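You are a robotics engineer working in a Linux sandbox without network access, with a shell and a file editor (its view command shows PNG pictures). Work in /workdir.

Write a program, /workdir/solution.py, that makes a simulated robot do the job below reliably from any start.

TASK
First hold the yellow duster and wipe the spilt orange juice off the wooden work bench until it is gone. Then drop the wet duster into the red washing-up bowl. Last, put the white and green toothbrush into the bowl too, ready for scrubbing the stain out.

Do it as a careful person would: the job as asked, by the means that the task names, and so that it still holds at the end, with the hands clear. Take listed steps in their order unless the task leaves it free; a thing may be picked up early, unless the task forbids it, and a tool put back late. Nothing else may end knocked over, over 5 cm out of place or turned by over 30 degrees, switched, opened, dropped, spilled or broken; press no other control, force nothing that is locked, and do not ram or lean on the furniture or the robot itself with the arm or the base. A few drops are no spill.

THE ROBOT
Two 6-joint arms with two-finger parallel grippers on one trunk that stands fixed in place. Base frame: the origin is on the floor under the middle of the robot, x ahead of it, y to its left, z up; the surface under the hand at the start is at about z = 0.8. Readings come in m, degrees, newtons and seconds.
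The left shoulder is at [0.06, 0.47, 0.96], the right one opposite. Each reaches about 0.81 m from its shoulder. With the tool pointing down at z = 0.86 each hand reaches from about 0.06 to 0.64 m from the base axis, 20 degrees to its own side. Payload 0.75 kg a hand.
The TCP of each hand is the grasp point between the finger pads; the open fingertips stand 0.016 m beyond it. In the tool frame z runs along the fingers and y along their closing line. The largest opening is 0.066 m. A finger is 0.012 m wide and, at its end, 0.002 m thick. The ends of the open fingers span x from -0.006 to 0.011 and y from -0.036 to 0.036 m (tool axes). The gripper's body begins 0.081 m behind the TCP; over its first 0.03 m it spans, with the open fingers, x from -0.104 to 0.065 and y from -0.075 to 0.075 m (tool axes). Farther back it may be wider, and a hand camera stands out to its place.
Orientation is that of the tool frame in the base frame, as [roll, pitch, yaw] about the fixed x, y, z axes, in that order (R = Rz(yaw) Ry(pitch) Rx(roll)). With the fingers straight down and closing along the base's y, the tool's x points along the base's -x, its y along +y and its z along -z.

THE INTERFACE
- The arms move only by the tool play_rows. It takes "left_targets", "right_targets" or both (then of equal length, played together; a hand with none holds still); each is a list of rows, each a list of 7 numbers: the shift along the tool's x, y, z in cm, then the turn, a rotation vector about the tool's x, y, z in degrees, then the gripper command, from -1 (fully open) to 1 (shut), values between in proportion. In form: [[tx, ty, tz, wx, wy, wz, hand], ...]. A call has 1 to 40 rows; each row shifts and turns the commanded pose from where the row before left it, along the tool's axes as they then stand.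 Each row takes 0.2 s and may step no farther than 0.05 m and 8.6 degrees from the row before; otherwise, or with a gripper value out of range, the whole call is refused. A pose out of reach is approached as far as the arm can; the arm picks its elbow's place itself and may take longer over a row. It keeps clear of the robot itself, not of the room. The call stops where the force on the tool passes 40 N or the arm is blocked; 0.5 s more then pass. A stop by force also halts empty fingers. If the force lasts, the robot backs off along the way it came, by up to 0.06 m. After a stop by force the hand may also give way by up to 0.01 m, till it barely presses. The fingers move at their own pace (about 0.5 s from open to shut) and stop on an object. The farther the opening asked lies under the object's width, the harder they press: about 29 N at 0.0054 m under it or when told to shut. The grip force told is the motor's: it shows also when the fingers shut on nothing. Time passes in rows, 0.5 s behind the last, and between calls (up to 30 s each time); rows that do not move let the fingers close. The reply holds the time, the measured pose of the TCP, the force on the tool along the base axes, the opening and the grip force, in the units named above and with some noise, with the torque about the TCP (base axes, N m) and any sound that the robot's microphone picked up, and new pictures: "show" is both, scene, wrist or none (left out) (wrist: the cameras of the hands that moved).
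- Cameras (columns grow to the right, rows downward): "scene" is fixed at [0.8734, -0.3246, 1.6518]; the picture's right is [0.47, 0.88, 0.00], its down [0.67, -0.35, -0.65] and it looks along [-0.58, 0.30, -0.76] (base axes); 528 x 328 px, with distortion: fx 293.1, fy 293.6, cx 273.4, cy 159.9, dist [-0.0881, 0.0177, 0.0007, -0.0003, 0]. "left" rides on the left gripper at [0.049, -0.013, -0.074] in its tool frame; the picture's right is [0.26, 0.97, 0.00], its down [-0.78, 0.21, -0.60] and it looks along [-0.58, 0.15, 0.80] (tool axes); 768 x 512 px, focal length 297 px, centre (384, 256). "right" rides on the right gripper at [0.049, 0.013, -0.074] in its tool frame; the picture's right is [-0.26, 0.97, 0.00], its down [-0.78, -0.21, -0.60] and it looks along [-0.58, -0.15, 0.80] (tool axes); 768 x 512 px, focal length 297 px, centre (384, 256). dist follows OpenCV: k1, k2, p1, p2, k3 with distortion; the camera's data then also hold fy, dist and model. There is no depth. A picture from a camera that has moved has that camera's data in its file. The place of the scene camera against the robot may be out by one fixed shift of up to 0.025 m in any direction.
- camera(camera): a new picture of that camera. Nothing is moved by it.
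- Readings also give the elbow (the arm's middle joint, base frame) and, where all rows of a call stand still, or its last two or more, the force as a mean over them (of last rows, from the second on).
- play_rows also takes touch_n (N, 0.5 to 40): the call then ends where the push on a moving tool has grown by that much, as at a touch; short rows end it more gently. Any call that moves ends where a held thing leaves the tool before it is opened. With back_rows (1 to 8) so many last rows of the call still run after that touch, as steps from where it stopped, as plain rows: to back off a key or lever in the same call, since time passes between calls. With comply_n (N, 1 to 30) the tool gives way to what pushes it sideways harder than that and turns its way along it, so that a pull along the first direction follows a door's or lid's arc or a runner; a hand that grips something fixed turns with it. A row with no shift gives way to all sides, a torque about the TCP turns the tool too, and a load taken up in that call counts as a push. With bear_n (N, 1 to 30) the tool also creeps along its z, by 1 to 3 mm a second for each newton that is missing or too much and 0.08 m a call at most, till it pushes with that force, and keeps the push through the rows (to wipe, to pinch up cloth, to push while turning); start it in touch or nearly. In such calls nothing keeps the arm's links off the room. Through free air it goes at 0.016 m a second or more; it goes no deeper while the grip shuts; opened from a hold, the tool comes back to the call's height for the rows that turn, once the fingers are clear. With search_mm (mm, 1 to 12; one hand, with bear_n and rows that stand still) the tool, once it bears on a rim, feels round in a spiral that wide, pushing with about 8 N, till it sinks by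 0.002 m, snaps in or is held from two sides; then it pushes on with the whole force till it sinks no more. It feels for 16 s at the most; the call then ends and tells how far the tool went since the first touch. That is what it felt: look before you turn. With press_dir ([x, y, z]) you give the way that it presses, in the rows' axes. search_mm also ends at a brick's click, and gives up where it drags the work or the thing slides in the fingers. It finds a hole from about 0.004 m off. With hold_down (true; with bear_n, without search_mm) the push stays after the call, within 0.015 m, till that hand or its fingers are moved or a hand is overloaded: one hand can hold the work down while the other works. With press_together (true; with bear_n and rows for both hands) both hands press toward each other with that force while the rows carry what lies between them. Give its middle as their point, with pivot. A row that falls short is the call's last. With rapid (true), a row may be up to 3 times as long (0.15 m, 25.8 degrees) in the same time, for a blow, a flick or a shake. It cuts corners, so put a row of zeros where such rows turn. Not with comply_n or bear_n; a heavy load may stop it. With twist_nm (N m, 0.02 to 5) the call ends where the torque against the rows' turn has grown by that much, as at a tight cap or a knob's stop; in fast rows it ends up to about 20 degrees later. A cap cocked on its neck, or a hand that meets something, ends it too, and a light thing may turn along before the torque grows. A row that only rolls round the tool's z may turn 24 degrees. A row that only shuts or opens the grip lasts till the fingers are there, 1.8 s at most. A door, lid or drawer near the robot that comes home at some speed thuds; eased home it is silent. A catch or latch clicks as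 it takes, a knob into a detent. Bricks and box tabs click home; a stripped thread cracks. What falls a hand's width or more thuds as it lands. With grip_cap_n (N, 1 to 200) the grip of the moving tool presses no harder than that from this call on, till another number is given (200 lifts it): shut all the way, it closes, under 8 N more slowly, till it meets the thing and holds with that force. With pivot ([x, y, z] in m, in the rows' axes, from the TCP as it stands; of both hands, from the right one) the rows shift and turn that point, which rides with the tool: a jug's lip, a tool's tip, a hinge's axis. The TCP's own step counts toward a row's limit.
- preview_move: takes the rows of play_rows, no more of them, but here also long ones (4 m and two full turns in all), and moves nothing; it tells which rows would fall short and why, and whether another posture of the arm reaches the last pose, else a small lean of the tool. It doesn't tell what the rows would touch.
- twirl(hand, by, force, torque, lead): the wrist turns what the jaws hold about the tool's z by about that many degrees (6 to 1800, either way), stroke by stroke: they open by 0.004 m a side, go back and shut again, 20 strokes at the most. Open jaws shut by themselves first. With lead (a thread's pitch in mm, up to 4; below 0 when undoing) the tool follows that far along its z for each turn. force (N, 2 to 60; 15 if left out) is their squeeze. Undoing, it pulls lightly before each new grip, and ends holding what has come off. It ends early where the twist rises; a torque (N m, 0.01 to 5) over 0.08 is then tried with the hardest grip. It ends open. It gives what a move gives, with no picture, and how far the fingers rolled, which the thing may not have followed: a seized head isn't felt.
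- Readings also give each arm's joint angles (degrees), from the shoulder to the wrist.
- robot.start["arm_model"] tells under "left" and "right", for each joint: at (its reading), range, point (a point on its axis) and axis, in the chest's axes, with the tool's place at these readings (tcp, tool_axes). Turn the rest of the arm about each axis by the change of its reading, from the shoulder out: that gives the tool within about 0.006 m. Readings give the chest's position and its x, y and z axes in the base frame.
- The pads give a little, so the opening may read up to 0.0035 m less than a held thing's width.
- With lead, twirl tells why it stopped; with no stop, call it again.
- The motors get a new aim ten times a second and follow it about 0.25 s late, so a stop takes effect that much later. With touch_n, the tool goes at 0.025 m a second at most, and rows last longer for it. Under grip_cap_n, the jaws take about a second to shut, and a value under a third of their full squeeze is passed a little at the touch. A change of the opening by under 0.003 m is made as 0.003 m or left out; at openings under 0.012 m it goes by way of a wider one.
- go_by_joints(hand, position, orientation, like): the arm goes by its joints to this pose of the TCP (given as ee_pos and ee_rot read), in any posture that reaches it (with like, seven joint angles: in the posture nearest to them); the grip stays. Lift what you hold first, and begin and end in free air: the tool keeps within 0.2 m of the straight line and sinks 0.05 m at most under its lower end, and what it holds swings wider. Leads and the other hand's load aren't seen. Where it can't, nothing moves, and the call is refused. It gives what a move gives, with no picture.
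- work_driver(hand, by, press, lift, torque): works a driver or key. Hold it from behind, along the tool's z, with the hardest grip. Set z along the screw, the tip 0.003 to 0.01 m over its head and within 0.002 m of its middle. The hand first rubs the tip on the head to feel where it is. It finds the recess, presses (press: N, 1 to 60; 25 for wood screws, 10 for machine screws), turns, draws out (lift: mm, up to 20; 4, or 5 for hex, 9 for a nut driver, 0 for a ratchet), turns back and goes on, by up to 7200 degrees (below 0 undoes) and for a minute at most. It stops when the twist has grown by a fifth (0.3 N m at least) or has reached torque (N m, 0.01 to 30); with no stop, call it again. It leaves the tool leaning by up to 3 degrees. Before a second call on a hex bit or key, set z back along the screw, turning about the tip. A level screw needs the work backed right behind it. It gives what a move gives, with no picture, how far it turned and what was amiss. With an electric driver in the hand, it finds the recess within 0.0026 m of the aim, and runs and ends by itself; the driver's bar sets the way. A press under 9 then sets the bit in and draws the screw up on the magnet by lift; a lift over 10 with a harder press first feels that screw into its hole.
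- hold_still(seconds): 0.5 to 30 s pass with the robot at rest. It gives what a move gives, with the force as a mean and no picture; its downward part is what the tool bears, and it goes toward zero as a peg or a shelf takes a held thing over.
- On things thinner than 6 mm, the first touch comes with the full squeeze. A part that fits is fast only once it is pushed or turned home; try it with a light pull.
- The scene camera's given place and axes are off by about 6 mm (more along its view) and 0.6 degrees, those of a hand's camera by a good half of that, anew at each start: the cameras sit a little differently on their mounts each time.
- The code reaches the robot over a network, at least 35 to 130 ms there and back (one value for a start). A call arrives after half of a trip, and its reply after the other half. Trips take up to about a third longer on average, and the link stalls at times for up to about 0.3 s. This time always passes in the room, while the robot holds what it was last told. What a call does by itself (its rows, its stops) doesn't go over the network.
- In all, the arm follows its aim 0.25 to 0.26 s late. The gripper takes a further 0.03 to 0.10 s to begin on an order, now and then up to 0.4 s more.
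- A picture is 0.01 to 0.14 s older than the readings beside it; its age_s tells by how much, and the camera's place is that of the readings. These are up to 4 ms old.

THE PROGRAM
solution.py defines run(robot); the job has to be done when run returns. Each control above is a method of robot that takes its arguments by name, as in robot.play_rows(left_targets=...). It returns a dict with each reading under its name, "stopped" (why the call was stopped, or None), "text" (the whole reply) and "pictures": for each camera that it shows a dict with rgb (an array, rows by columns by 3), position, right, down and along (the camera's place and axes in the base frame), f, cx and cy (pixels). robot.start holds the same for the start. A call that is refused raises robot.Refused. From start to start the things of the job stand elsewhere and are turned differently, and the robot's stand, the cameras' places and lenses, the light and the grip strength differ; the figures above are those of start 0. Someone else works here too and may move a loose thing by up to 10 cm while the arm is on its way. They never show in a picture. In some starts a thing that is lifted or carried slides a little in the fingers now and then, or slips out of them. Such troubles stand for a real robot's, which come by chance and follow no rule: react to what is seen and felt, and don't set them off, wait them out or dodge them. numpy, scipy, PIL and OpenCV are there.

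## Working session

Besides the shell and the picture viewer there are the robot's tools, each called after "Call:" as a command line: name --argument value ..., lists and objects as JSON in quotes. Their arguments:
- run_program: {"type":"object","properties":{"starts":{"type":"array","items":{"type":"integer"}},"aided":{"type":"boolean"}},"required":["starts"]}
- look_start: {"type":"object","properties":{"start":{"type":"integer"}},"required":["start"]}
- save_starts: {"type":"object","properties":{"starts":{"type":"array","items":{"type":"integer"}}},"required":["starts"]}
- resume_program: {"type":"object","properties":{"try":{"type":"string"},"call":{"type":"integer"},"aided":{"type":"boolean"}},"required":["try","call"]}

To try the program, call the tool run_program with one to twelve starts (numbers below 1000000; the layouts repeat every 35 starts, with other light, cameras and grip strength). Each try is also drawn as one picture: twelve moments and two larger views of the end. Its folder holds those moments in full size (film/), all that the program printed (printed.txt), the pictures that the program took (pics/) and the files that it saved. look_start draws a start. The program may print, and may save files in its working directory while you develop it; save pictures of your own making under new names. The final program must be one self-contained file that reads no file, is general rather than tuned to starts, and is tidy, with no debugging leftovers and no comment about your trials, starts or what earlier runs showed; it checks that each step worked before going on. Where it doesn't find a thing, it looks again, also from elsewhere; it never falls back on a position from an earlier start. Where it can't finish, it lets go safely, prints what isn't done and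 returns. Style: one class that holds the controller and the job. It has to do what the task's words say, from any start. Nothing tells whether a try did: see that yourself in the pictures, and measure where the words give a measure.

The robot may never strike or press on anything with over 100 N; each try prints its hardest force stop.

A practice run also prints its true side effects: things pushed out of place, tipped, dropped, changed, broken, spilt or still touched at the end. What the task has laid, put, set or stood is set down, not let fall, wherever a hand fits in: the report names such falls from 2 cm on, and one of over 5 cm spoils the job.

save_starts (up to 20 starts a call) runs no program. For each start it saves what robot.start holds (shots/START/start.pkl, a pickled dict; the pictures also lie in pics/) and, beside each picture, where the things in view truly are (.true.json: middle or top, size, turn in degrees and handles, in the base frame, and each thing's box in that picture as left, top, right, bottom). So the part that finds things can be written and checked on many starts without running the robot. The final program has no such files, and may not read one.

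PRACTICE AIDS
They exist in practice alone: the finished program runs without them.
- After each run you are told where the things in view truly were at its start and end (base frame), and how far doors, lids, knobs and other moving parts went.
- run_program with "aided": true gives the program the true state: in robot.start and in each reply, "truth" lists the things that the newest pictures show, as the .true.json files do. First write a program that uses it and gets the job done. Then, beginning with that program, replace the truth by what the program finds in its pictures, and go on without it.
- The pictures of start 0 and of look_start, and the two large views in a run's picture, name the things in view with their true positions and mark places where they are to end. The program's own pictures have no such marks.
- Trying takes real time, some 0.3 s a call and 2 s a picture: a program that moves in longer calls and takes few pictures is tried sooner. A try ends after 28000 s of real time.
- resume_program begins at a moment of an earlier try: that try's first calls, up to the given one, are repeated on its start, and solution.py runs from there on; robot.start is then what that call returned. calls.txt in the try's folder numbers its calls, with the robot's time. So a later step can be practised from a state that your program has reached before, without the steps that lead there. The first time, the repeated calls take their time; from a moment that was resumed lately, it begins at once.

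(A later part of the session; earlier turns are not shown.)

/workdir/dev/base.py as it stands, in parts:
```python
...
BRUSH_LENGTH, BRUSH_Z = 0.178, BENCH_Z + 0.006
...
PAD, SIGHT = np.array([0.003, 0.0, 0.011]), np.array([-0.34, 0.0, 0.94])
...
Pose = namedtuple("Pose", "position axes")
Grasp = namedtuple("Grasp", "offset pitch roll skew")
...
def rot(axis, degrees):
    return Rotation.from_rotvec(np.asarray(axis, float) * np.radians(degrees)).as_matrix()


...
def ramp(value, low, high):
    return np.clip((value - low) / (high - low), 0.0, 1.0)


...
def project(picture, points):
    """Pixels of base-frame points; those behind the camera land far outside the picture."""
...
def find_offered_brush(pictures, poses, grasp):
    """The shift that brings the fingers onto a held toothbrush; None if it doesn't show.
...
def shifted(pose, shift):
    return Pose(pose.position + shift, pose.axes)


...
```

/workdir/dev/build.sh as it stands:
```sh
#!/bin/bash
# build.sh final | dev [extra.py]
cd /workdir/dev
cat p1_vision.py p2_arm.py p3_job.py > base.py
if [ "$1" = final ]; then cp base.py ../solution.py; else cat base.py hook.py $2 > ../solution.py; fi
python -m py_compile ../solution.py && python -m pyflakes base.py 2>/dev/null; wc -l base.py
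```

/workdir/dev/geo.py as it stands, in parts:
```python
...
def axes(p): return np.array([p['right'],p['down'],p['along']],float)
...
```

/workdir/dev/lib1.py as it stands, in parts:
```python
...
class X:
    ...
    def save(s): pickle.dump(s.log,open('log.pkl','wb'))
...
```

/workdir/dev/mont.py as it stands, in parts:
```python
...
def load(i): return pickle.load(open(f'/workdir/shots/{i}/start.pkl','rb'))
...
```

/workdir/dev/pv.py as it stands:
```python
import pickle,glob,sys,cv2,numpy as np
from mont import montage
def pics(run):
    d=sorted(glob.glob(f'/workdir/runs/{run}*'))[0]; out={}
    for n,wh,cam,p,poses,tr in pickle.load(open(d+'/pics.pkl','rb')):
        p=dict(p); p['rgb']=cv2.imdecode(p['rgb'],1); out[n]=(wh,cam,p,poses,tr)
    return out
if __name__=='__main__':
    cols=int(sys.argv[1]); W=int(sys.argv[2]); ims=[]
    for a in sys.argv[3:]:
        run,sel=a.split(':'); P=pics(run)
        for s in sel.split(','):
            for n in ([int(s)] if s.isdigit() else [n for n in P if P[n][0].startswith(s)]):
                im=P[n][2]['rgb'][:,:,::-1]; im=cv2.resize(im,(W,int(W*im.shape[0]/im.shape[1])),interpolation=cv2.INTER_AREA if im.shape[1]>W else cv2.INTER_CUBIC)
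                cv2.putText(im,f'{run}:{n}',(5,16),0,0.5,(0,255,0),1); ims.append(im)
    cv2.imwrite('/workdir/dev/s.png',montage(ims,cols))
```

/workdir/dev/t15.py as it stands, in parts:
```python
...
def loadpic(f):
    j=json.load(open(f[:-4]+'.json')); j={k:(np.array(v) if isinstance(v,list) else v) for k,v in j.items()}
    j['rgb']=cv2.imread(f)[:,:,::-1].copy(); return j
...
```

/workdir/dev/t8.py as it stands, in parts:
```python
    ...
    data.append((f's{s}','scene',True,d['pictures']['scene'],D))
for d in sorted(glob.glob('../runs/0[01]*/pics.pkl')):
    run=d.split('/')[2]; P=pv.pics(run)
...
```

View /workdir/dev/s.png

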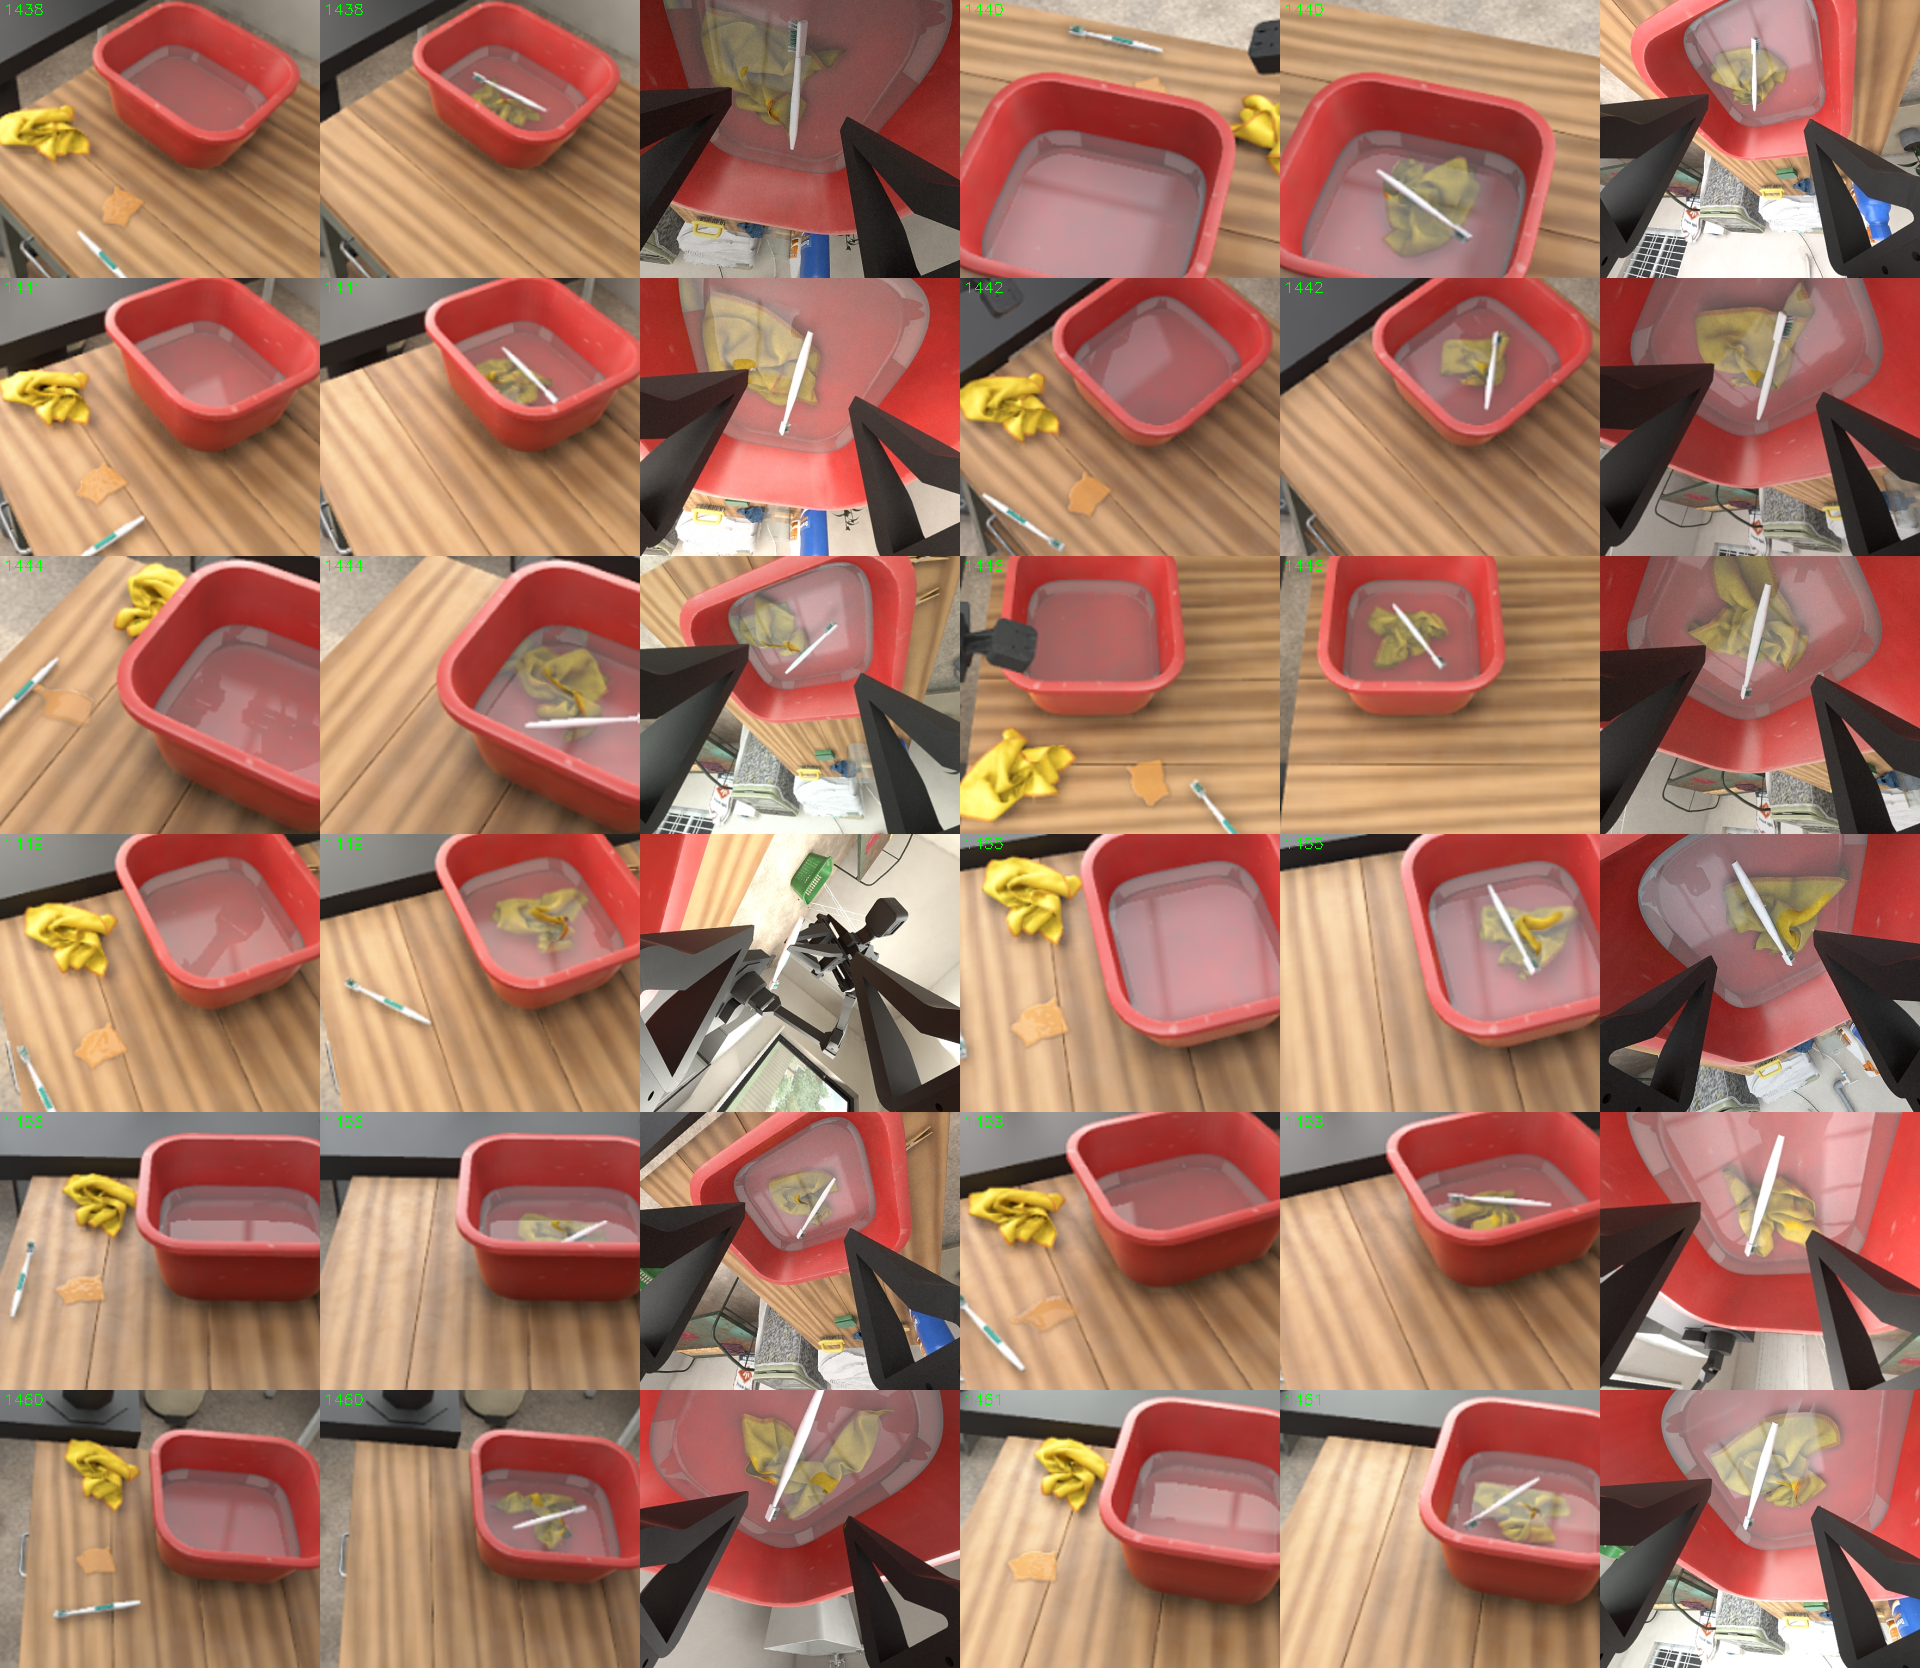

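```bash
cd /workdir; cat dev/hook.py; dev/build.sh dev
```

```text
# ================= development hook (not part of the final program) =================
import pickle as _pk, time as _time, traceback as _tb, sys as _sys
class _Spy:
    def __init__(s, robot):
        s.r=robot; s.start=robot.start; s.Refused=robot.Refused; s.n=0; s.f=open('log.txt','w'); s.pics=[]; s.tr={}; s.job=None; s.last=robot.start; s.cpu=_time.process_time()
        s.note(robot.start)
    def note(s,o):
        out=''
        for t in o.get('truth') or []:
            if t['name'] in ('yellow duster','old toothbrush','washing up bowl'):
                v=(t['centre'],t.get('yaw'))
                if s.tr.get(t['name'])!=v: out+=f" {t['name'].split()[-1]}={v[0]},{v[1]}"
                s.tr[t['name']]=v
        return out.replace(', ',',')
    def w(s,x): s.f.write(x+'\n'); s.f.flush()
    def where(s):
        f=_sys._getframe(2); n=[]
        while f:
            if f.f_code.co_name not in('play','look','run','attempt','<genexpr>','<module>','call','<listcomp>') and f.f_globals is globals(): n.append(f.f_code.co_name)
            f=f.f_back
        return '<'.join(n[:3])
    def __getattr__(s,name):
        def call(**k):
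            s.n+=1; wh=s.where(); cpu=_time.process_time()-s.cpu
            try: o=getattr(s.r,name)(**k)
            except s.Refused as e:
                s.w(f'{s.n} {wh} {name} REFUSED {e}'); raise
            x=f'{s.n} {wh}'+(f' cpu{cpu:.1f}' if cpu>1.5 else '')
            if name=='camera':
                p=o['pictures'][k['camera']]; x+=' '+k['camera']
                s.pics.append((s.n,wh,k['camera'],{**p,'rgb':cv2.imencode('.jpg',p['rgb'],[1,97])[1]},{h:s.job.pose(h) for h in SHOULDER},dict(s.tr)))
                x+=s.note(o); s.pics[-1][5].update(s.tr)
            else:
                h=k.get('hand') or ('left' if 'left_targets' in k else 'right'); s.last=o
                x+=f" {h[0].upper()}{len(k.get(h+'_targets',[]))}{'b' if 'bear_n' in k else ''} t{o['time']} {np.round(np.array(o[h+'_ee_pos'])*1000).astype(int).tolist()} F{np.round(o[h+'_wrist_force']).astype(int).tolist()} w{o[h+'_width']*1000:.1f} q{np.round(np.array(o[h+'_joint angles'])[[0,1,3,4,5,6]]).astype(int).tolist()}".replace(', ',',')
                extra=[l for l in o['text'].split('\n') if l and not l.startswith(('left_','right_','time','chest','taken','stops so far','left joints allow','right joints allow'))]
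                if o['stopped'] or extra: x+=f" STOP={o['stopped']} {[e for e in extra if e!=o['stopped']]}"
            s.w(x); s.cpu=_time.process_time(); return o
        return call
def _trace(spy,name):
    f=globals()[name]
    def g(*a,**k):
        r=f(*a,**k)
        def fm(v):
            if isinstance(v,Patch): return f'Patch({v.centre[:2].round(3)},{v.area*1e4:.0f}cm2)'
            if isinstance(v,Brush): return f'Brush({v.centre.round(3)},{azimuth(v.axis):.0f})'
            if isinstance(v,Bowl): return f'Bowl({v.centre[:2].round(3)},{v.yaw:.0f})'
            if isinstance(v,Pose): return f'Pose({v.position.round(3)},z{v.axes[:,2].round(2)},h{azimuth(v.axes[:,1])-90:.0f})'
            if isinstance(v,Grasp): return str(tuple(v))
            if isinstance(v,(tuple,list)): return '('+','.join(map(fm,v[:3]))+')'
            if isinstance(v,np.ndarray): return str(v.shape)
            return f'{v:.3g}' if isinstance(v,float) else str(v)
        if _sys._getframe(1).f_code.co_name not in('find_brush',): spy.w(f'      {name} -> {fm(r)}')
        return r
    globals()[name]=g
    return f
def run(robot):
    spy=_Spy(robot); job=Job(spy); spy.job=job
    old={n:_trace(spy,n) for n in ('find_bowl','find_duster','find_spill','find_brush','trace_brush','cheapest','share','duster_in_bowl','brush_in_bowl')}
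    import builtins
    fob=find_offered_brush; rec=[]
    def fob2(pictures,poses,pitch):
        r=fob(pictures,poses,pitch); spy.w(f'      find_offered_brush -> {None if r is None else (r@poses[-1].axes).round(3)}')
        rec.append((pictures,[tuple(p) for p in poses],tuple(pitch),r)); _pk.dump(rec,open('offer.pkl','wb')); return r
    old['find_offered_brush']=fob; globals()['find_offered_brush']=fob2
    globals()['print']=lambda *a: (builtins.print(f"[{spy.n} t{spy.last['time']}]",*a), spy.w('#### '+' '.join(map(str,a))))
    try:
        _dev(job,spy) if '_dev' in globals() else job.run()
    except Exception: builtins.print(_tb.format_exc())
    finally:
        globals().update(old); _pk.dump([(a,b,c,d,{h:tuple(v) for h,v in e.items()},f) for a,b,c,d,e,f in spy.pics],open('pics.pkl','wb'))
1267 base.py
```

Call:
run_program --starts '[1449]'

```text
start 1449: the program ran to its end; ended at 176 s after 114 calls; force stops 0; side effects: none; picture: runs/037_start1449/film.png
truly, at the start (base frame, m): yellow duster middle [0.291, -0.143, 0.814], its own corners [[0.394, -0.111, 0.802], [0.368, -0.18, 0.81], [0.176, -0.209, 0.788], [0.276, -0.047, 0.801]], 32% lying open; washing up bowl middle [0.374, 0.12, 0.875], turned 3.0 degrees; old toothbrush middle [0.572, -0.264, 0.808], turned -169.0 degrees; clothes peg middle [0.27, 0.36, 0.805], turned -111.0 degrees
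truly, at the end (base frame, m): washing up bowl middle [0.374, 0.12, 0.875], turned 3.0 degrees; old toothbrush middle [0.359, 0.123, 0.852], turned 48.0 degrees; clothes peg middle [0.27, 0.36, 0.805], turned -111.0 degrees
truly, parts that move: left bench drawer slides from 0 (shut) to 320 (open) mm: 0 at the start, 0 to 0 on the way, 0 at the end; middle bench drawer slides from 0 (shut) to 320 (open) mm: 0 at the start, 0 to 0 on the way, 0 at the end
[56 t87.0] Done: wipe up the juice
[63 t98.4] Done: drop the duster into the bowl
[109 t168.3] Done: put the toothbrush into the bowl
```

```bash
cd /workdir; grep -n "hand_over\|offer\|raise" runs/037_start1449/log.txt | cut -c1-260; cat > dev/dev9.py <<'EOF'

def _dev(job,spy):
    print(job.robot.start['text'])
EOF
dev/build.sh dev dev9.py
```

```text
143:84 travel<hand_over<put_brush_in_bowl R12 t124.5 [412,-199,1049] F[16,5,0] w10.8 q[14,12,96,62,80,-23]
144:85 travel<hand_over<put_brush_in_bowl L26 t130.6 [412,-9,1078] F[-8,9,0] w66.0 q[44,17,84,54,36,-147]
145:86 glide<offer_brush<raise_brush R1 t131.4 [411,-200,1050] F[10,3,-2] w10.8 q[14,12,97,63,80,-23]
146:87 offer_brush<raise_brush<hand_over left
147:88 glide<offer_brush<raise_brush R3 t132.7 [395,-145,1030] F[3,0,6] w10.8 q[22,13,99,66,71,-25]
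148:89 offer_brush<raise_brush<hand_over left
149:      find_offered_brush -> [-0.015 -0.002  0.006]
150:90 glide<hand_over<put_brush_in_bowl L3 t134.6 [412,-65,1052] F[-12,15,-1] w66.0 q[49,26,74,51,32,-142]
151:91 glide<settle<hand_over L1 t135.4 [415,-71,1048] F[-12,15,-1] w66.0 q[50,27,73,49,31,-141]
152:92 glide<nudge<hand_over L5 t137.0 [427,-117,1022] F[-14,18,-3] w66.0 q[52,38,60,44,31,-134]
153:93 grip<hand_over<put_brush_in_bowl L2 t138.4 [428,-117,1015] F[-4,8,0] w12.5 q[52,39,59,43,32,-136]
154:94 grip<hand_over<put_brush_in_bowl R2 t139.8 [394,-143,1028] F[-5,-2,3] w66.0 q[23,13,99,66,71,-25]
155:95 glide<back_off<hand_over R4 t141.2 [414,-225,1061] F[-1,1,-9] w66.0 q[10,11,96,62,85,-23]
156:96 glide<back_off<hand_over L4 t142.6 [410,-38,1051] F[12,-16,0] w7.9 q[48,22,80,52,32,-145]
157:97 travel<park<hand_over R10 t145.2 [304,-466,1108] F[10,1,6] w66.0 q[0,-28,108,1,90,0]
1267 base.py
```

Call:
resume_program --try "036_start1449" --call 90

```text
start 1449: the program ran to its end; ended at 135 s after 0 calls; force stops 0; side effects: toothbrush is still touched; picture: runs/038_start1449/film.png
truly, at the start (base frame, m): yellow duster middle [0.291, -0.143, 0.814], its own corners [[0.394, -0.111, 0.802], [0.368, -0.18, 0.81], [0.176, -0.209, 0.788], [0.276, -0.047, 0.801]], 32% lying open; washing up bowl middle [0.374, 0.12, 0.875], turned 3.0 degrees; old toothbrush middle [0.572, -0.264, 0.808], turned -169.0 degrees; clothes peg middle [0.27, 0.36, 0.805], turned -111.0 degrees
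truly, at the end (base frame, m): yellow duster middle [0.369, 0.141, 0.826], its own corners [[0.417, 0.103, 0.81], [0.356, 0.153, 0.805], [0.316, 0.042, 0.814], [0.347, 0.241, 0.827]], 28% lying open; washing up bowl middle [0.374, 0.12, 0.875], turned 3.0 degrees; old toothbrush middle [0.346, -0.158, 1.017], turned -147.0 degrees; left bench drawer middle [0.465, -0.101, 0.677], slid to 0.0 (shut 0.0, open 0.32)
truly, parts that move: left bench drawer slides from 0 (shut) to 320 (open) mm: 0 at the start, 0 to 0 on the way, 0 at the end
[0 t134.5] time: 134.5
left_ee_pos: [0.4244, -0.1385, 1.1273]
left_ee_rot: [119.3, 6.9, 17.4]
left_wrist_force: [-3.7, 5.5, 1.2]
left_ft_torque: [-0.03, 0.04, -0.03]
left_width: 0.066
left_finger_force: 0.0
left_joint angles: [53.6, 51.6, 0.0, 13.8, 23.5, 57.9, -106.7]
left_elbow: [0.221, 0.251, 1.0999]
left hand out of reach, approached as far as the arm can: row 2 (row 2: the arm is stretched; short by 0.006 m and 0.0 degrees)
right_ee_pos: [0.3894, -0.1432, 1.0292]
right_ee_rot: [119.0, 7.9, -162.7]
right_wrist_force: [-0.7, -1.1, 3.4]
right_ft_torque: [-0.06, 0.14, 0.28]
right_width: 0.0108
right_finger_force: 33.1
right_joint angles: [23.0, 12.5, 0.0, 100.0, 66.0, 71.0, -25.0]
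right_elbow: [0.173, -0.4219, 1.2399]
left joints allow a turn about the tool's z of: [70.0, -280.0]
chest position: [0.0, -0.0, 0.96]
chest axes: [[1.0, 0.0, 0.0], [0.0, 1.0, 0.0], [0.0, 0.0, 1.0]]
```

```bash
cd /workdir; grep -n "def find_offered_brush" -B32 -A62 dev/p1_vision.py; python - <<'EOF'
from PIL import Image
ims=[Image.open(f'/workdir/runs/036_start1449/pics/{n}_left.png').convert('RGB') for n in (103,105)]
m=Image.new('RGB',(1536,512))
for i,im in enumerate(ims): m.paste(im,(768*i,0))
m.save('/workdir/dev/s.png')
EOF
ls runs/*/offer.pkl | wc -l; grep -l offer.pkl dev/*.py
```

```text
311-    reach = round(leeway / step)
312-    lines = np.array(list(product(range(-reach, reach + 1), np.arange(-0.2, 0.201, 0.01))))
313-    track = np.clip(np.rint(lines[:, :1] + lines[:, 1:] * rows).astype(int) - columns[0], 0, len(columns) - 1)
314-    offset, slope = lines[cv2.blur(ridge, (7, 1))[np.arange(len(rows)), track].sum(1).argmax()]
315-    for _ in range(2):
316-        weight = ridge * (np.abs(columns - (offset + slope * rows)[:, None]) < 9)
317-        seen = ndimage.binary_closing(weight.sum(1) > 1.5, np.ones(25))
318-        runs, count = ndimage.label(seen)
319-        seen = runs == 1 + np.argmax(np.bincount(runs, minlength=2)[1:])
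320-        used = seen & (weight.sum(1) > 1.5)
321-        if used.sum() < 40 or np.median(weight[used].sum(1)) < 4.5:
322-            return None
323-        middles = (weight[used] @ columns) / weight[used].sum(1)
324-        slope, offset = np.polyfit(rows[used], middles, 1)
325-    first, last = rows[seen][[0, -1]]
326-    middle = (first + last) / 2
327-    centre = guess.centre + step * (middle * guess.axis + (offset + slope * middle) * across)
328-    return Brush(centre, unit(guess.axis + slope * across)), (last - first) * step
329-
330-
331-def share(picture, points, test):
332-    """The part of a grid of points at which the picture's colour passes a test."""
333-    return test(sample(picture, points)).mean()
334-
335-
336-def free_end(picture, brush, along):
337-    """The point this far along the toothbrush if bare wood shows beyond it, else None."""
338-    end, across = brush.centre + along * brush.axis, np.cross(Z, brush.axis)
339-    beyond = grid(end + 0.011 * np.sign(along) * brush.axis, (0.006, 0.002), 0.001, brush.axis, across)
340-    return end if share(picture, beyond, is_wood) > 0.6 else None
341-
342-
343:def find_offered_brush(pictures, poses, grasp):
344-    """The shift that brings the fingers onto a held toothbrush; None if it doesn't show.
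345-
346-    Pale against a pale room, it shows best by what changes between two pictures as it is moved.
347-    The poses are those that would grasp it in either picture if both arms' readings were true.
348-    """
349-    before, after = (cv2.GaussianBlur(picture["rgb"].astype(np.float32), (0, 0), 1.5) for picture in pictures)
350-    gain = np.median((before + 1) / (after + 1), axis=(0, 1))
351-    changed = ramp(np.abs(np.minimum(before, 255 * gain) - np.minimum(gain * after, 255)).max(-1), 6, 16)
352-    axis, spans = rot(Y, grasp.pitch) @ X, np.array([0.04, 0.1, 0.04, 0.45])
353-    guesses = spans * list(product(*(np.linspace(-1, 1, count) for count in (11, 81, 11, 13))))
354-    shifts = guesses[:, :3] @ [axis, Y, Z]
355-    along = BRUSH_LENGTH / 2 - grasp.offset + np.r_[np.linspace(-0.075, -0.005, 12), 0.007, 0.014]
356-    lines = PAD + shifts[:, None] + along[:, None] * (axis + guesses[:, 3:, None] * Y)
357-    score = 1 - ((guesses / spans) ** 2) @ [0.05, 0.0, 0.1, 0.1]
358-    for picture, rgb, pose in zip(pictures, (before, after), poses):
359-        pale = cv2.GaussianBlur(changed * ramp(rgb[..., 1], 70, 110), (0, 0), 4)
360-        pixels = project(picture, pose.position + lines @ pose.axes.T)
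361-        shown = ndimage.map_coordinates(pale, [pixels[..., 1], pixels[..., 0]], order=1)
362-        score = score * shown[:, :-2].mean(1) * (1 - 0.4 * shown[:, -2:].mean(1))
363-    trust = [1.0, 1.0, 0.5]     # the distance from the camera shows only roughly
364-    return poses[-1].axes @ (trust * shifts[score.argmax()]) if score.max() > 0.2 else None
365-
366-
367-def look_into_bowl(picture, bowl):
368-    """The colours seen through the level of the rim, their places and how far out they lie."""
369-    bowl = find_bowl(picture, bowl) or bowl
370-    points = grid(at_height(bowl.centre, RIM_Z), (0.22, 0.22), 0.002)
371-    return sample(picture, points), points, beyond_wall(bowl, points.reshape(-1, 3)).reshape(points.shape[:2])
372-
373-
374-def duster_in_bowl(picture, bowl):
375-    """Whether the duster shows in the bowl, and the points of the rim that it covers."""
376-    rgb, points, beyond = look_into_bowl(picture, bowl)
377-    saturation, hue = warmth(rgb)
378-    inside = hull(despeckle(is_red(rgb), 2)) & (beyond < -BOWL_LIP)
379-    soaked = despeckle((saturation > 0.22) & (hue > 0.55) & (hue < 1.3) & (rgb[..., 0] > 50), 2)
380-    on_rim = despeckle(is_yellow(rgb), 1) & (beyond > -0.014) & (beyond < -0.002)
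381-    return (soaked & inside).sum() > 120, points[on_rim]
382-
383-
384-def brush_in_bowl(picture, bowl):
385-    """Whether a long, thin, white or green bar shows in the bowl."""
386-    rgb, points, beyond = look_into_bowl(picture, bowl)
387-    r, g, b = np.moveaxis(rgb, -1, 0)
388-    ridge = cv2.morphologyEx(np.log(b + 10), cv2.MORPH_TOPHAT, disc(5))
389-    bar = (np.minimum(g, 1.15 * b) > 0.85 * r) & (b > 80) & (ridge > 0.25) & (beyond < -BOWL_LIP)
390-    spreads = [np.linalg.eigvalsh(np.cov(points[part][:, :2].T)) for part in blobs(bar, gap=1) if part.sum() > 40]
391-    return any(across < 0.005 ** 2 and along > 0.017 ** 2 for across, along in spreads)
37
dev/hook.py
dev/t10.py
dev/t18.py
dev/t20.py
```

View /workdir/dev/s.png

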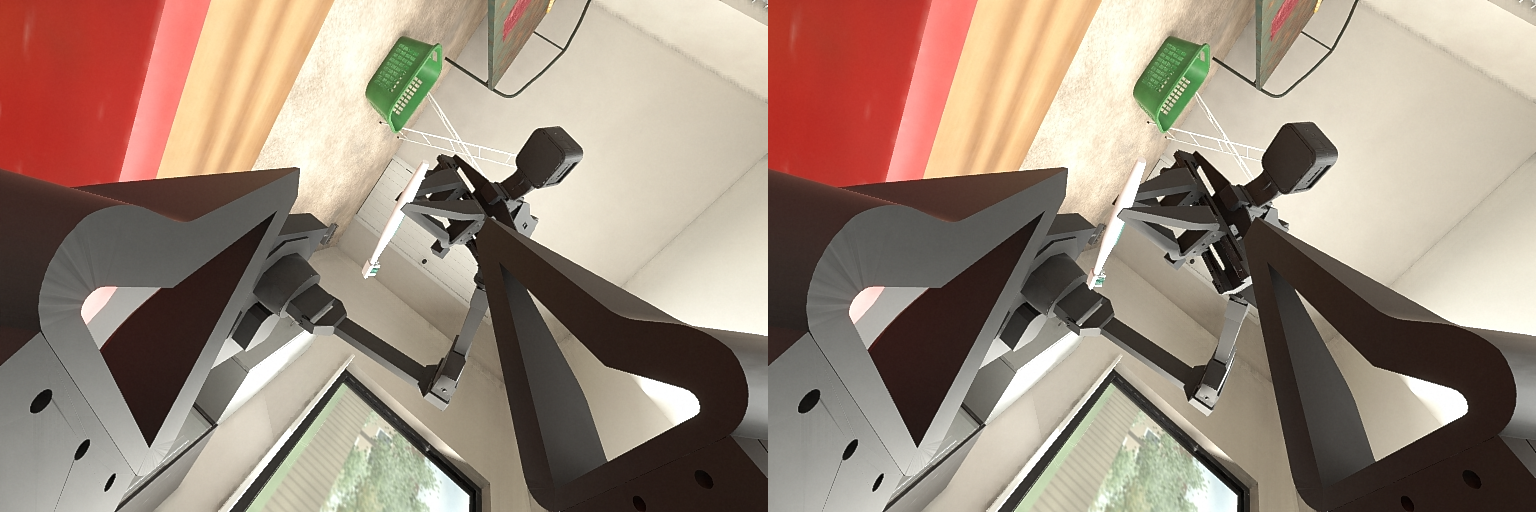

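```bash
cd /workdir/dev; cat t20.py; cat t15.py | head -30; cat ../runs/036_start1449/pics/105_left.json; ls ../runs/*/offer.pkl | sed 's/..\/runs\///; s/\/offer.pkl//' | tr '\n' ' '; for r in 035 036; do for d in ../runs/${r}_*; do echo -n "$(basename $d):$(ls $d/pics | grep -c left.png) "; done; done
```

```text
import glob,pickle
from base import *
rec=pickle.load(open(glob.glob('/workdir/runs/025*/offer.pkl')[0],'rb'))
from pv import pics
P=pics('025_start1147'); g=Grasp(*rec[0][2])
goal0=Pose(*rec[0][1][1]); here0=Pose(*P[28][3]['right'])
def goal(n):
    h=Pose(*P[n][3]['right']); t=h.axes@here0.axes.T
    return Pose(h.position+t@(goal0.position-here0.position),t@goal0.axes)
for pair in ((25,28),(31,34),(34,28),(28,34),(31,28),(25,34)):
    poses=[goal(n) for n in pair]; r=find_offered_brush([P[n][2] for n in pair],poses,g)
    print(pair,None if r is None else (r@poses[-1].axes).round(3),((poses[0].position-poses[1].position)@goal0.axes).round(3))
import sys,glob,json
from base import *
def loadpic(f):
    j=json.load(open(f[:-4]+'.json')); j={k:(np.array(v) if isinstance(v,list) else v) for k,v in j.items()}
    j['rgb']=cv2.imread(f)[:,:,::-1].copy(); return j
if __name__=='__main__':
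  for run in sys.argv[1:]:
    d=glob.glob(f'/workdir/runs/{run}*')[0]; p0=None
    for f in sorted(glob.glob(d+'/pics/*_scene.png')):
        p=loadpic(f); p0=p0 or p; b=find_bowl(p)
        print(f.split('/')[-1],b and (b.centre[:2].round(3),round(b.yaw)))
    for f in sorted(glob.glob(d+'/film/*.png')):
        p=dict(p0); im=cv2.imread(f)[:,:,::-1]; p['rgb']=cv2.resize(im,p0['rgb'].shape[1::-1]); b=find_bowl(p)
        print(f.split('/')[-1],im.shape,b and (b.centre[:2].round(3),round(b.yaw)))
{"position": [0.4416, 0.0745, 1.096], "right": [0.4901, -0.3413, 0.8021], "down": [-0.7976, 0.1959, 0.5706], "along": [-0.3518, -0.9194, -0.1762], "f": 297.0, "cx": 384.0, "cy": 256.0, "age_s": 0.095}020_start1042 021_start1048 021_start1049 021_start1050 021_start1053 021_start1055 021_start1056 021_start1057 021_start1059 021_start1061 021_start1063 021_start1065 021_start1069 022_start1088 022_start1089 022_start1091 022_start1094 022_start1095 022_start1098 022_start1104 024_start1147 025_start1147 026_start1147 027_start1155 027_start1162 027_start1167 027_start1169 027_start1171 027_start1172 027_start1173 027_start1176 027_start1178 027_start1179 027_start1183 034_start1403 034_start1426 037_start1449 035_start1401:4 035_start1402:4 035_start1404:4 035_start1408:4 035_start1410:6 035_start1415:4 035_start1416:4 035_start1418:5 035_start1419:4 035_start1427:6 035_start1430:4 035_start1434:4 036_start1438:4 036_start1440:5 036_start1441:4 036_start1442:4 036_start1444:5 036_start1446:4 036_start1449:13 036_start1455:1 036_start1456:5 036_start1458:4 036_start1460:16 036_start1461:4 
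```

```bash
cd /workdir/dev; cat > t34.py <<'EOF'
import glob,pickle
from base import *
from t15 import loadpic
cases={}
for f in sorted(glob.glob('/workdir/runs/*/offer.pkl')):
    for i,rec in enumerate(pickle.load(open(f,'rb'))):
        try: cases[f.split('/')[-2].replace('_start','-')+f'.{i}']=(rec[0],[Pose(*p) for p in rec[1]],Grasp(*rec[2]))
        except Exception as e: print(f,e)
pics,poses,g=cases['037-1449.0']
for k,pair in enumerate(((103,105),(119,121),(133,136),(148,150))):
    P=[loadpic(f'/workdir/runs/036_start1449/pics/{n}_left.png') for n in pair]
    cases[f'036-1449.{k}']=(P,[shifted(p,np.array([-0.0056,0.002,-0.001])) for p in poses],g)
pickle.dump({k:(a,[tuple(p) for p in b],tuple(c)) for k,(a,b,c) in cases.items()},open('offers.pkl','wb'))
for k,(P,poses,g) in cases.items():
    r=find_offered_brush(P,poses,g)
    print(k,None if r is None else (r@poses[-1].axes).round(3), end=' | ')
EOF
python t34.py
```

```text
/workdir/runs/020_start1042/offer.pkl base.Grasp() argument after * must be an iterable, not int
021-1048.0 [ 0.008 -0.005  0.007] | 021-1049.0 [0.    0.007 0.   ] | 021-1050.0 [-0.008  0.01  -0.007] | 021-1053.0 [-0.015  0.     0.01 ] | 021-1055.0 [-0.015 -0.     0.006] | 021-1056.0 [ 0.    -0.     0.008] | 021-1057.0 [-0.008 -0.012  0.001] | 021-1059.0 [-0.023 -0.007  0.007] | 021-1061.0 [-0.008 -0.007  0.001] | 021-1063.0 [-0.008 -0.012 -0.007] | 021-1065.0 [ 0.008 -0.007 -0.001] | 021-1069.0 [-0.015  0.    -0.014] | 022-1088.0 [-0.023  0.003  0.011] | 022-1089.0 [-0.008 -0.    -0.007] | 022-1091.0 [-0.008  0.005  0.013] | 022-1094.0 [-0.023  0.003  0.011] | 022-1095.0 [-0.015 -0.012  0.01 ] | 022-1098.0 [-0.015 -0.018 -0.014] | 022-1104.0 [-0.008 -0.01  -0.015] | 024-1147.0 [-0.031 -0.073  0.012] | 025-1147.0 [-0.015 -0.053  0.018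] | 025-1147.1 [-0.031  0.005  0.012] | 026-1147.0 [-0.015 -0.045  0.018] | 026-1147.1 [-0.023 -0.007  0.011] | 027-1155.0 [-0.008  0.015 -0.003] | 027-1162.0 [-0.008 -0.013  0.001] | 027-1167.0 [-0.031 -0.03   0.008] | 027-1167.1 [-0.039 -0.013  0.013] | 027-1169.0 [-0.008 -0.005  0.001] | 027-1171.0 [-0.008 -0.005  0.001] | 027-1172.0 [-0.008 -0.    -0.003] | 027-1173.0 [-0.008 -0.013  0.001] | 027-1176.0 [-0.015 -0.015  0.014] | 027-1178.0 [ 0.008  0.023 -0.013] | 027-1179.0 [-0.    -0.002 -0.004] | 027-1183.0 [ 0.008 -0.005  0.007] | 034-1403.0 [-0.015 -0.002  0.006] | 034-1426.0 [-0.008 -0.022  0.005] | 034-1426.1 [-0.008 -0.005  0.001] | 037-1449.0 [-0.015 -0.002  0.006] | 036-1449.0 [-0.031  0.1    0.008] | 036-1449.1 [-0.031  0.098  0.004] | 036-1449.2 [-0.031  0.1    0.008] | 036-1449.3 [-0.031  0.1    0.008] | 
```

```bash
cd /workdir/dev; cat > t35.py <<'EOF'
import pickle,sys
from base import *
cases={k:(a,[Pose(*p) for p in b],Grasp(*c)) for k,(a,b,c) in pickle.load(open('offers.pkl','rb')).items()}
def scores(pictures,poses,grasp,dark,blur=4,flank=0.0):
    before, after = (cv2.GaussianBlur(picture["rgb"].astype(np.float32), (0, 0), 1.5) for picture in pictures)
    gain = np.median((before + 1) / (after + 1), axis=(0, 1))
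    changed = ramp(np.abs(np.minimum(before, 255 * gain) - np.minimum(gain * after, 255)).max(-1), 6, 16)
    axis, spans = rot(Y, grasp.pitch) @ X, np.array([0.04, 0.1, 0.04, 0.45])
    guesses = spans * list(product(*(np.linspace(-1, 1, count) for count in (11, 81, 11, 13))))
    shifts = guesses[:, :3] @ [axis, Y, Z]
    along = BRUSH_LENGTH / 2 - grasp.offset + np.r_[np.linspace(-0.075, -0.005, 12), 0.007, 0.014]
    lines = PAD + shifts[:, None] + along[:, None] * (axis + guesses[:, 3:, None] * Y)
    score = 1 - ((guesses / spans) ** 2) @ [0.05, 0.0, 0.1, 0.1]
    changed=changed*(dark+(1-dark)*ramp(np.minimum(before,after)[...,1],70,110))
    maps=[]
    for picture, rgb, pose in zip(pictures, (before, after), poses):
        pale = cv2.GaussianBlur(changed * ramp(rgb[..., 1], 70, 110), (0, 0), blur); maps.append(pale)
        pixels = project(picture, pose.position + lines @ pose.axes.T)
        shown = ndimage.map_coordinates(pale, [pixels[..., 1], pixels[..., 0]], order=1)
        score = score * shown[:, :-2].mean(1) * (1 - 0.4 * shown[:, -2:].mean(1))
    return guesses,score,maps
if __name__=='__main__':
  for k,c in cases.items():
    g,s,_=scores(*c,1.0); y=g[s.argmax(),1] if not k.startswith('036') else 0.0
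    out=f'{k} y={y:+.3f} up={(c[1][-1].axes@Y)[2]:+.1f}'
    for dark in (1.0,0.6,0.3):
        g,s,_=scores(*c,dark); near=np.abs(g[:,1]-y)<0.012; far=np.abs(g[:,1]-y)>0.025
        out+=f' | {s[near].max():.2f} {s[far].max():.2f}@{g[far][s[far].argmax(),1]:+.2f}'
    print(out)
EOF
python t35.py
```

```text
021-1048.0 y=-0.005 up=+0.9 | 0.76 0.48@+0.03 | 0.76 0.34@+0.03 | 0.76 0.24@+0.03
021-1049.0 y=+0.007 up=+0.9 | 0.84 0.33@+0.04 | 0.82 0.24@+0.04 | 0.81 0.19@+0.04
021-1050.0 y=+0.010 up=+0.9 | 0.83 0.32@+0.10 | 0.77 0.29@+0.04 | 0.72 0.29@+0.04
021-1053.0 y=+0.000 up=+0.9 | 0.77 0.52@+0.03 | 0.76 0.36@+0.03 | 0.76 0.24@+0.03
021-1055.0 y=+0.000 up=+0.9 | 0.77 0.30@+0.04 | 0.71 0.21@+0.03 | 0.65 0.15@+0.04
021-1056.0 y=+0.000 up=+0.9 | 0.87 0.33@+0.09 | 0.83 0.22@+0.09 | 0.80 0.17@+0.03
021-1057.0 y=-0.013 up=+0.9 | 0.86 0.32@+0.09 | 0.79 0.21@+0.10 | 0.73 0.16@+0.02
021-1059.0 y=-0.007 up=+0.9 | 0.71 0.43@+0.04 | 0.66 0.28@+0.04 | 0.62 0.17@+0.04
021-1061.0 y=-0.007 up=+0.9 | 0.90 0.29@+0.10 | 0.81 0.19@+0.02 | 0.75 0.14@+0.03
021-1063.0 y=-0.013 up=+0.8 | 0.81 0.13@+0.02 | 0.70 0.10@-0.04 | 0.62 0.09@-0.04
021-1065.0 y=-0.007 up=+0.8 | 0.84 0.34@+0.10 | 0.82 0.22@+0.10 | 0.81 0.13@+0.02
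021-1069.0 y=+0.000 up=+0.8 | 0.84 0.14@+0.03 | 0.67 0.11@+0.03 | 0.55 0.09@+0.03
022-1088.0 y=+0.003 up=+0.9 | 0.63 0.41@+0.04 | 0.58 0.28@+0.04 | 0.54 0.18@+0.04
022-1089.0 y=+0.000 up=+0.9 | 0.87 0.40@+0.10 | 0.71 0.26@+0.10 | 0.60 0.17@+0.10
022-1091.0 y=+0.005 up=+0.9 | 0.87 0.31@+0.04 | 0.83 0.20@+0.03 | 0.80 0.15@+0.03
022-1094.0 y=+0.003 up=+0.9 | 0.65 0.52@+0.05 | 0.62 0.33@+0.05 | 0.61 0.20@+0.05
022-1095.0 y=-0.013 up=+0.9 | 0.66 0.29@+0.10 | 0.60 0.19@+0.10 | 0.55 0.13@-0.06
022-1098.0 y=-0.017 up=+0.8 | 0.77 0.15@+0.10 | 0.56 0.10@+0.10 | 0.46 0.08@-0.04
022-1104.0 y=-0.010 up=+0.8 | 0.86 0.20@+0.02 | 0.79 0.16@+0.02 | 0.75 0.13@+0.02
024-1147.0 y=-0.072 up=+0.9 | 0.80 0.25@+0.08 | 0.80 0.17@+0.07 | 0.80 0.16@-0.10
025-1147.0 y=-0.052 up=+0.9 | 0.73 0.27@+0.00 | 0.73 0.18@+0.08 | 0.73 0.14@-0.02
025-1147.1 y=+0.005 up=+0.9 | 0.69 0.20@+0.10 | 0.68 0.19@+0.03 | 0.68 0.19@+0.03
026-1147.0 y=-0.045 up=+0.9 | 0.69 0.28@+0.00 | 0.69 0.18@+0.00 | 0.68 0.14@-0.01
026-1147.1 y=-0.007 up=+0.9 | 0.66 0.21@+0.10 | 0.66 0.18@+0.10 | 0.66 0.17@+0.02
027-1155.0 y=+0.015 up=+0.9 | 0.72 0.43@+0.10 | 0.66 0.31@+0.10 | 0.62 0.26@+0.04
027-1162.0 y=-0.013 up=+0.9 | 0.85 0.40@+0.09 | 0.78 0.28@+0.09 | 0.75 0.19@+0.10
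027-1167.0 y=-0.030 up=+0.9 | 0.80 0.19@+0.02 | 0.65 0.12@-0.00 | 0.55 0.12@-0.00
027-1167.1 y=-0.013 up=+0.9 | 0.78 0.17@+0.02 | 0.63 0.17@+0.02 | 0.52 0.17@+0.02
027-1169.0 y=-0.005 up=+0.9 | 0.86 0.35@+0.10 | 0.81 0.24@+0.10 | 0.78 0.18@+0.10
027-1171.0 y=-0.005 up=+0.9 | 0.67 0.35@+0.10 | 0.62 0.23@+0.10 | 0.59 0.15@+0.10
027-1172.0 y=+0.000 up=+0.9 | 0.88 0.36@+0.10 | 0.73 0.23@+0.10 | 0.64 0.19@+0.03
027-1173.0 y=-0.013 up=+0.9 | 0.81 0.14@+0.10 | 0.75 0.13@-0.04 | 0.74 0.13@-0.04
027-1176.0 y=-0.015 up=+0.9 | 0.85 0.18@+0.08 | 0.75 0.12@+0.09 | 0.68 0.08@+0.09
027-1178.0 y=+0.023 up=+0.9 | 0.88 0.41@+0.05 | 0.82 0.40@+0.05 | 0.77 0.39@+0.05
027-1179.0 y=-0.002 up=+0.9 | 0.71 0.41@+0.04 | 0.62 0.27@+0.05 | 0.55 0.18@+0.05
027-1183.0 y=-0.005 up=+0.9 | 0.89 0.60@+0.03 | 0.86 0.40@+0.03 | 0.84 0.25@+0.03
034-1403.0 y=-0.002 up=+0.9 | 0.69 0.44@+0.04 | 0.64 0.30@+0.04 | 0.61 0.20@+0.04
034-1426.0 y=-0.022 up=+0.9 | 0.86 0.26@+0.01 | 0.86 0.18@+0.01 | 0.86 0.15@+0.00
034-1426.1 y=-0.005 up=+0.9 | 0.88 0.25@+0.02 | 0.87 0.20@+0.02 | 0.86 0.20@+0.02
037-1449.0 y=-0.002 up=+0.9 | 0.91 0.44@+0.10 | 0.81 0.30@+0.10 | 0.75 0.19@+0.10
036-1449.0 y=+0.000 up=+0.9 | 0.32 0.37@+0.10 | 0.20 0.25@+0.10 | 0.12 0.17@+0.10
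036-1449.1 y=+0.000 up=+0.9 | 0.34 0.35@+0.10 | 0.22 0.24@+0.10 | 0.12 0.16@+0.10
036-1449.2 y=+0.000 up=+0.9 | 0.29 0.30@+0.10 | 0.19 0.21@+0.10 | 0.12 0.15@+0.10
036-1449.3 y=+0.000 up=+0.9 | 0.29 0.31@+0.10 | 0.18 0.21@+0.10 | 0.11 0.16@+0.10
```

```bash
cd /workdir/dev; cat > t36.py <<'EOF'
from t35 import *
rows=[]
for k in sys.argv[1:]:
    pictures,poses,grasp=cases[k]; g,s,maps=scores(pictures,poses,grasp,1.0)
    axis=rot(Y, grasp.pitch) @ X; row=[]
    near=np.abs(g[:,1])<0.025
    print(k,grasp,g[s.argmax()].round(3),s.max().round(2),g[near][s[near].argmax()].round(3),s[near].max().round(2))
    for p,pose,m in zip(pictures,poses,maps):
        for im in (p['rgb'].copy(),np.dstack([(m*255).astype(np.uint8)]*3)):
            for gg,col in ((np.zeros(4),(0,0,255)),(g[s.argmax()],(255,0,0)),(g[near][s[near].argmax()],(0,200,0))):
                along = BRUSH_LENGTH / 2 - grasp.offset + np.r_[np.linspace(-0.075, -0.005, 12), 0.007, 0.014]
                line=PAD+gg[:3]@[axis,Y,Z]+along[:,None]*(axis+gg[3]*Y)
                for u in project(p,pose.position+line@pose.axes.T): cv2.circle(im,tuple(int(v) for v in u),1,col,-1)
            row.append(im[100:340,280:620])
    rows.append(np.hstack(row))
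cv2.imwrite('s.png',cv2.resize(np.vstack(rows)[:,:,::-1],None,fx=1.3,fy=1.3))
EOF
python t36.py 036-1449.0 037-1449.0
```

```text
036-1449.0 Grasp(offset=0.03, pitch=15, roll=0, skew=0) [-0.032  0.1    0.008  0.225] 0.37 [-0.04  -0.007 -0.016  0.075] 0.32
037-1449.0 Grasp(offset=0.03, pitch=15, roll=0, skew=0) [-0.016 -0.002  0.008  0.075] 0.91 [-0.016 -0.002  0.008  0.075] 0.91
```

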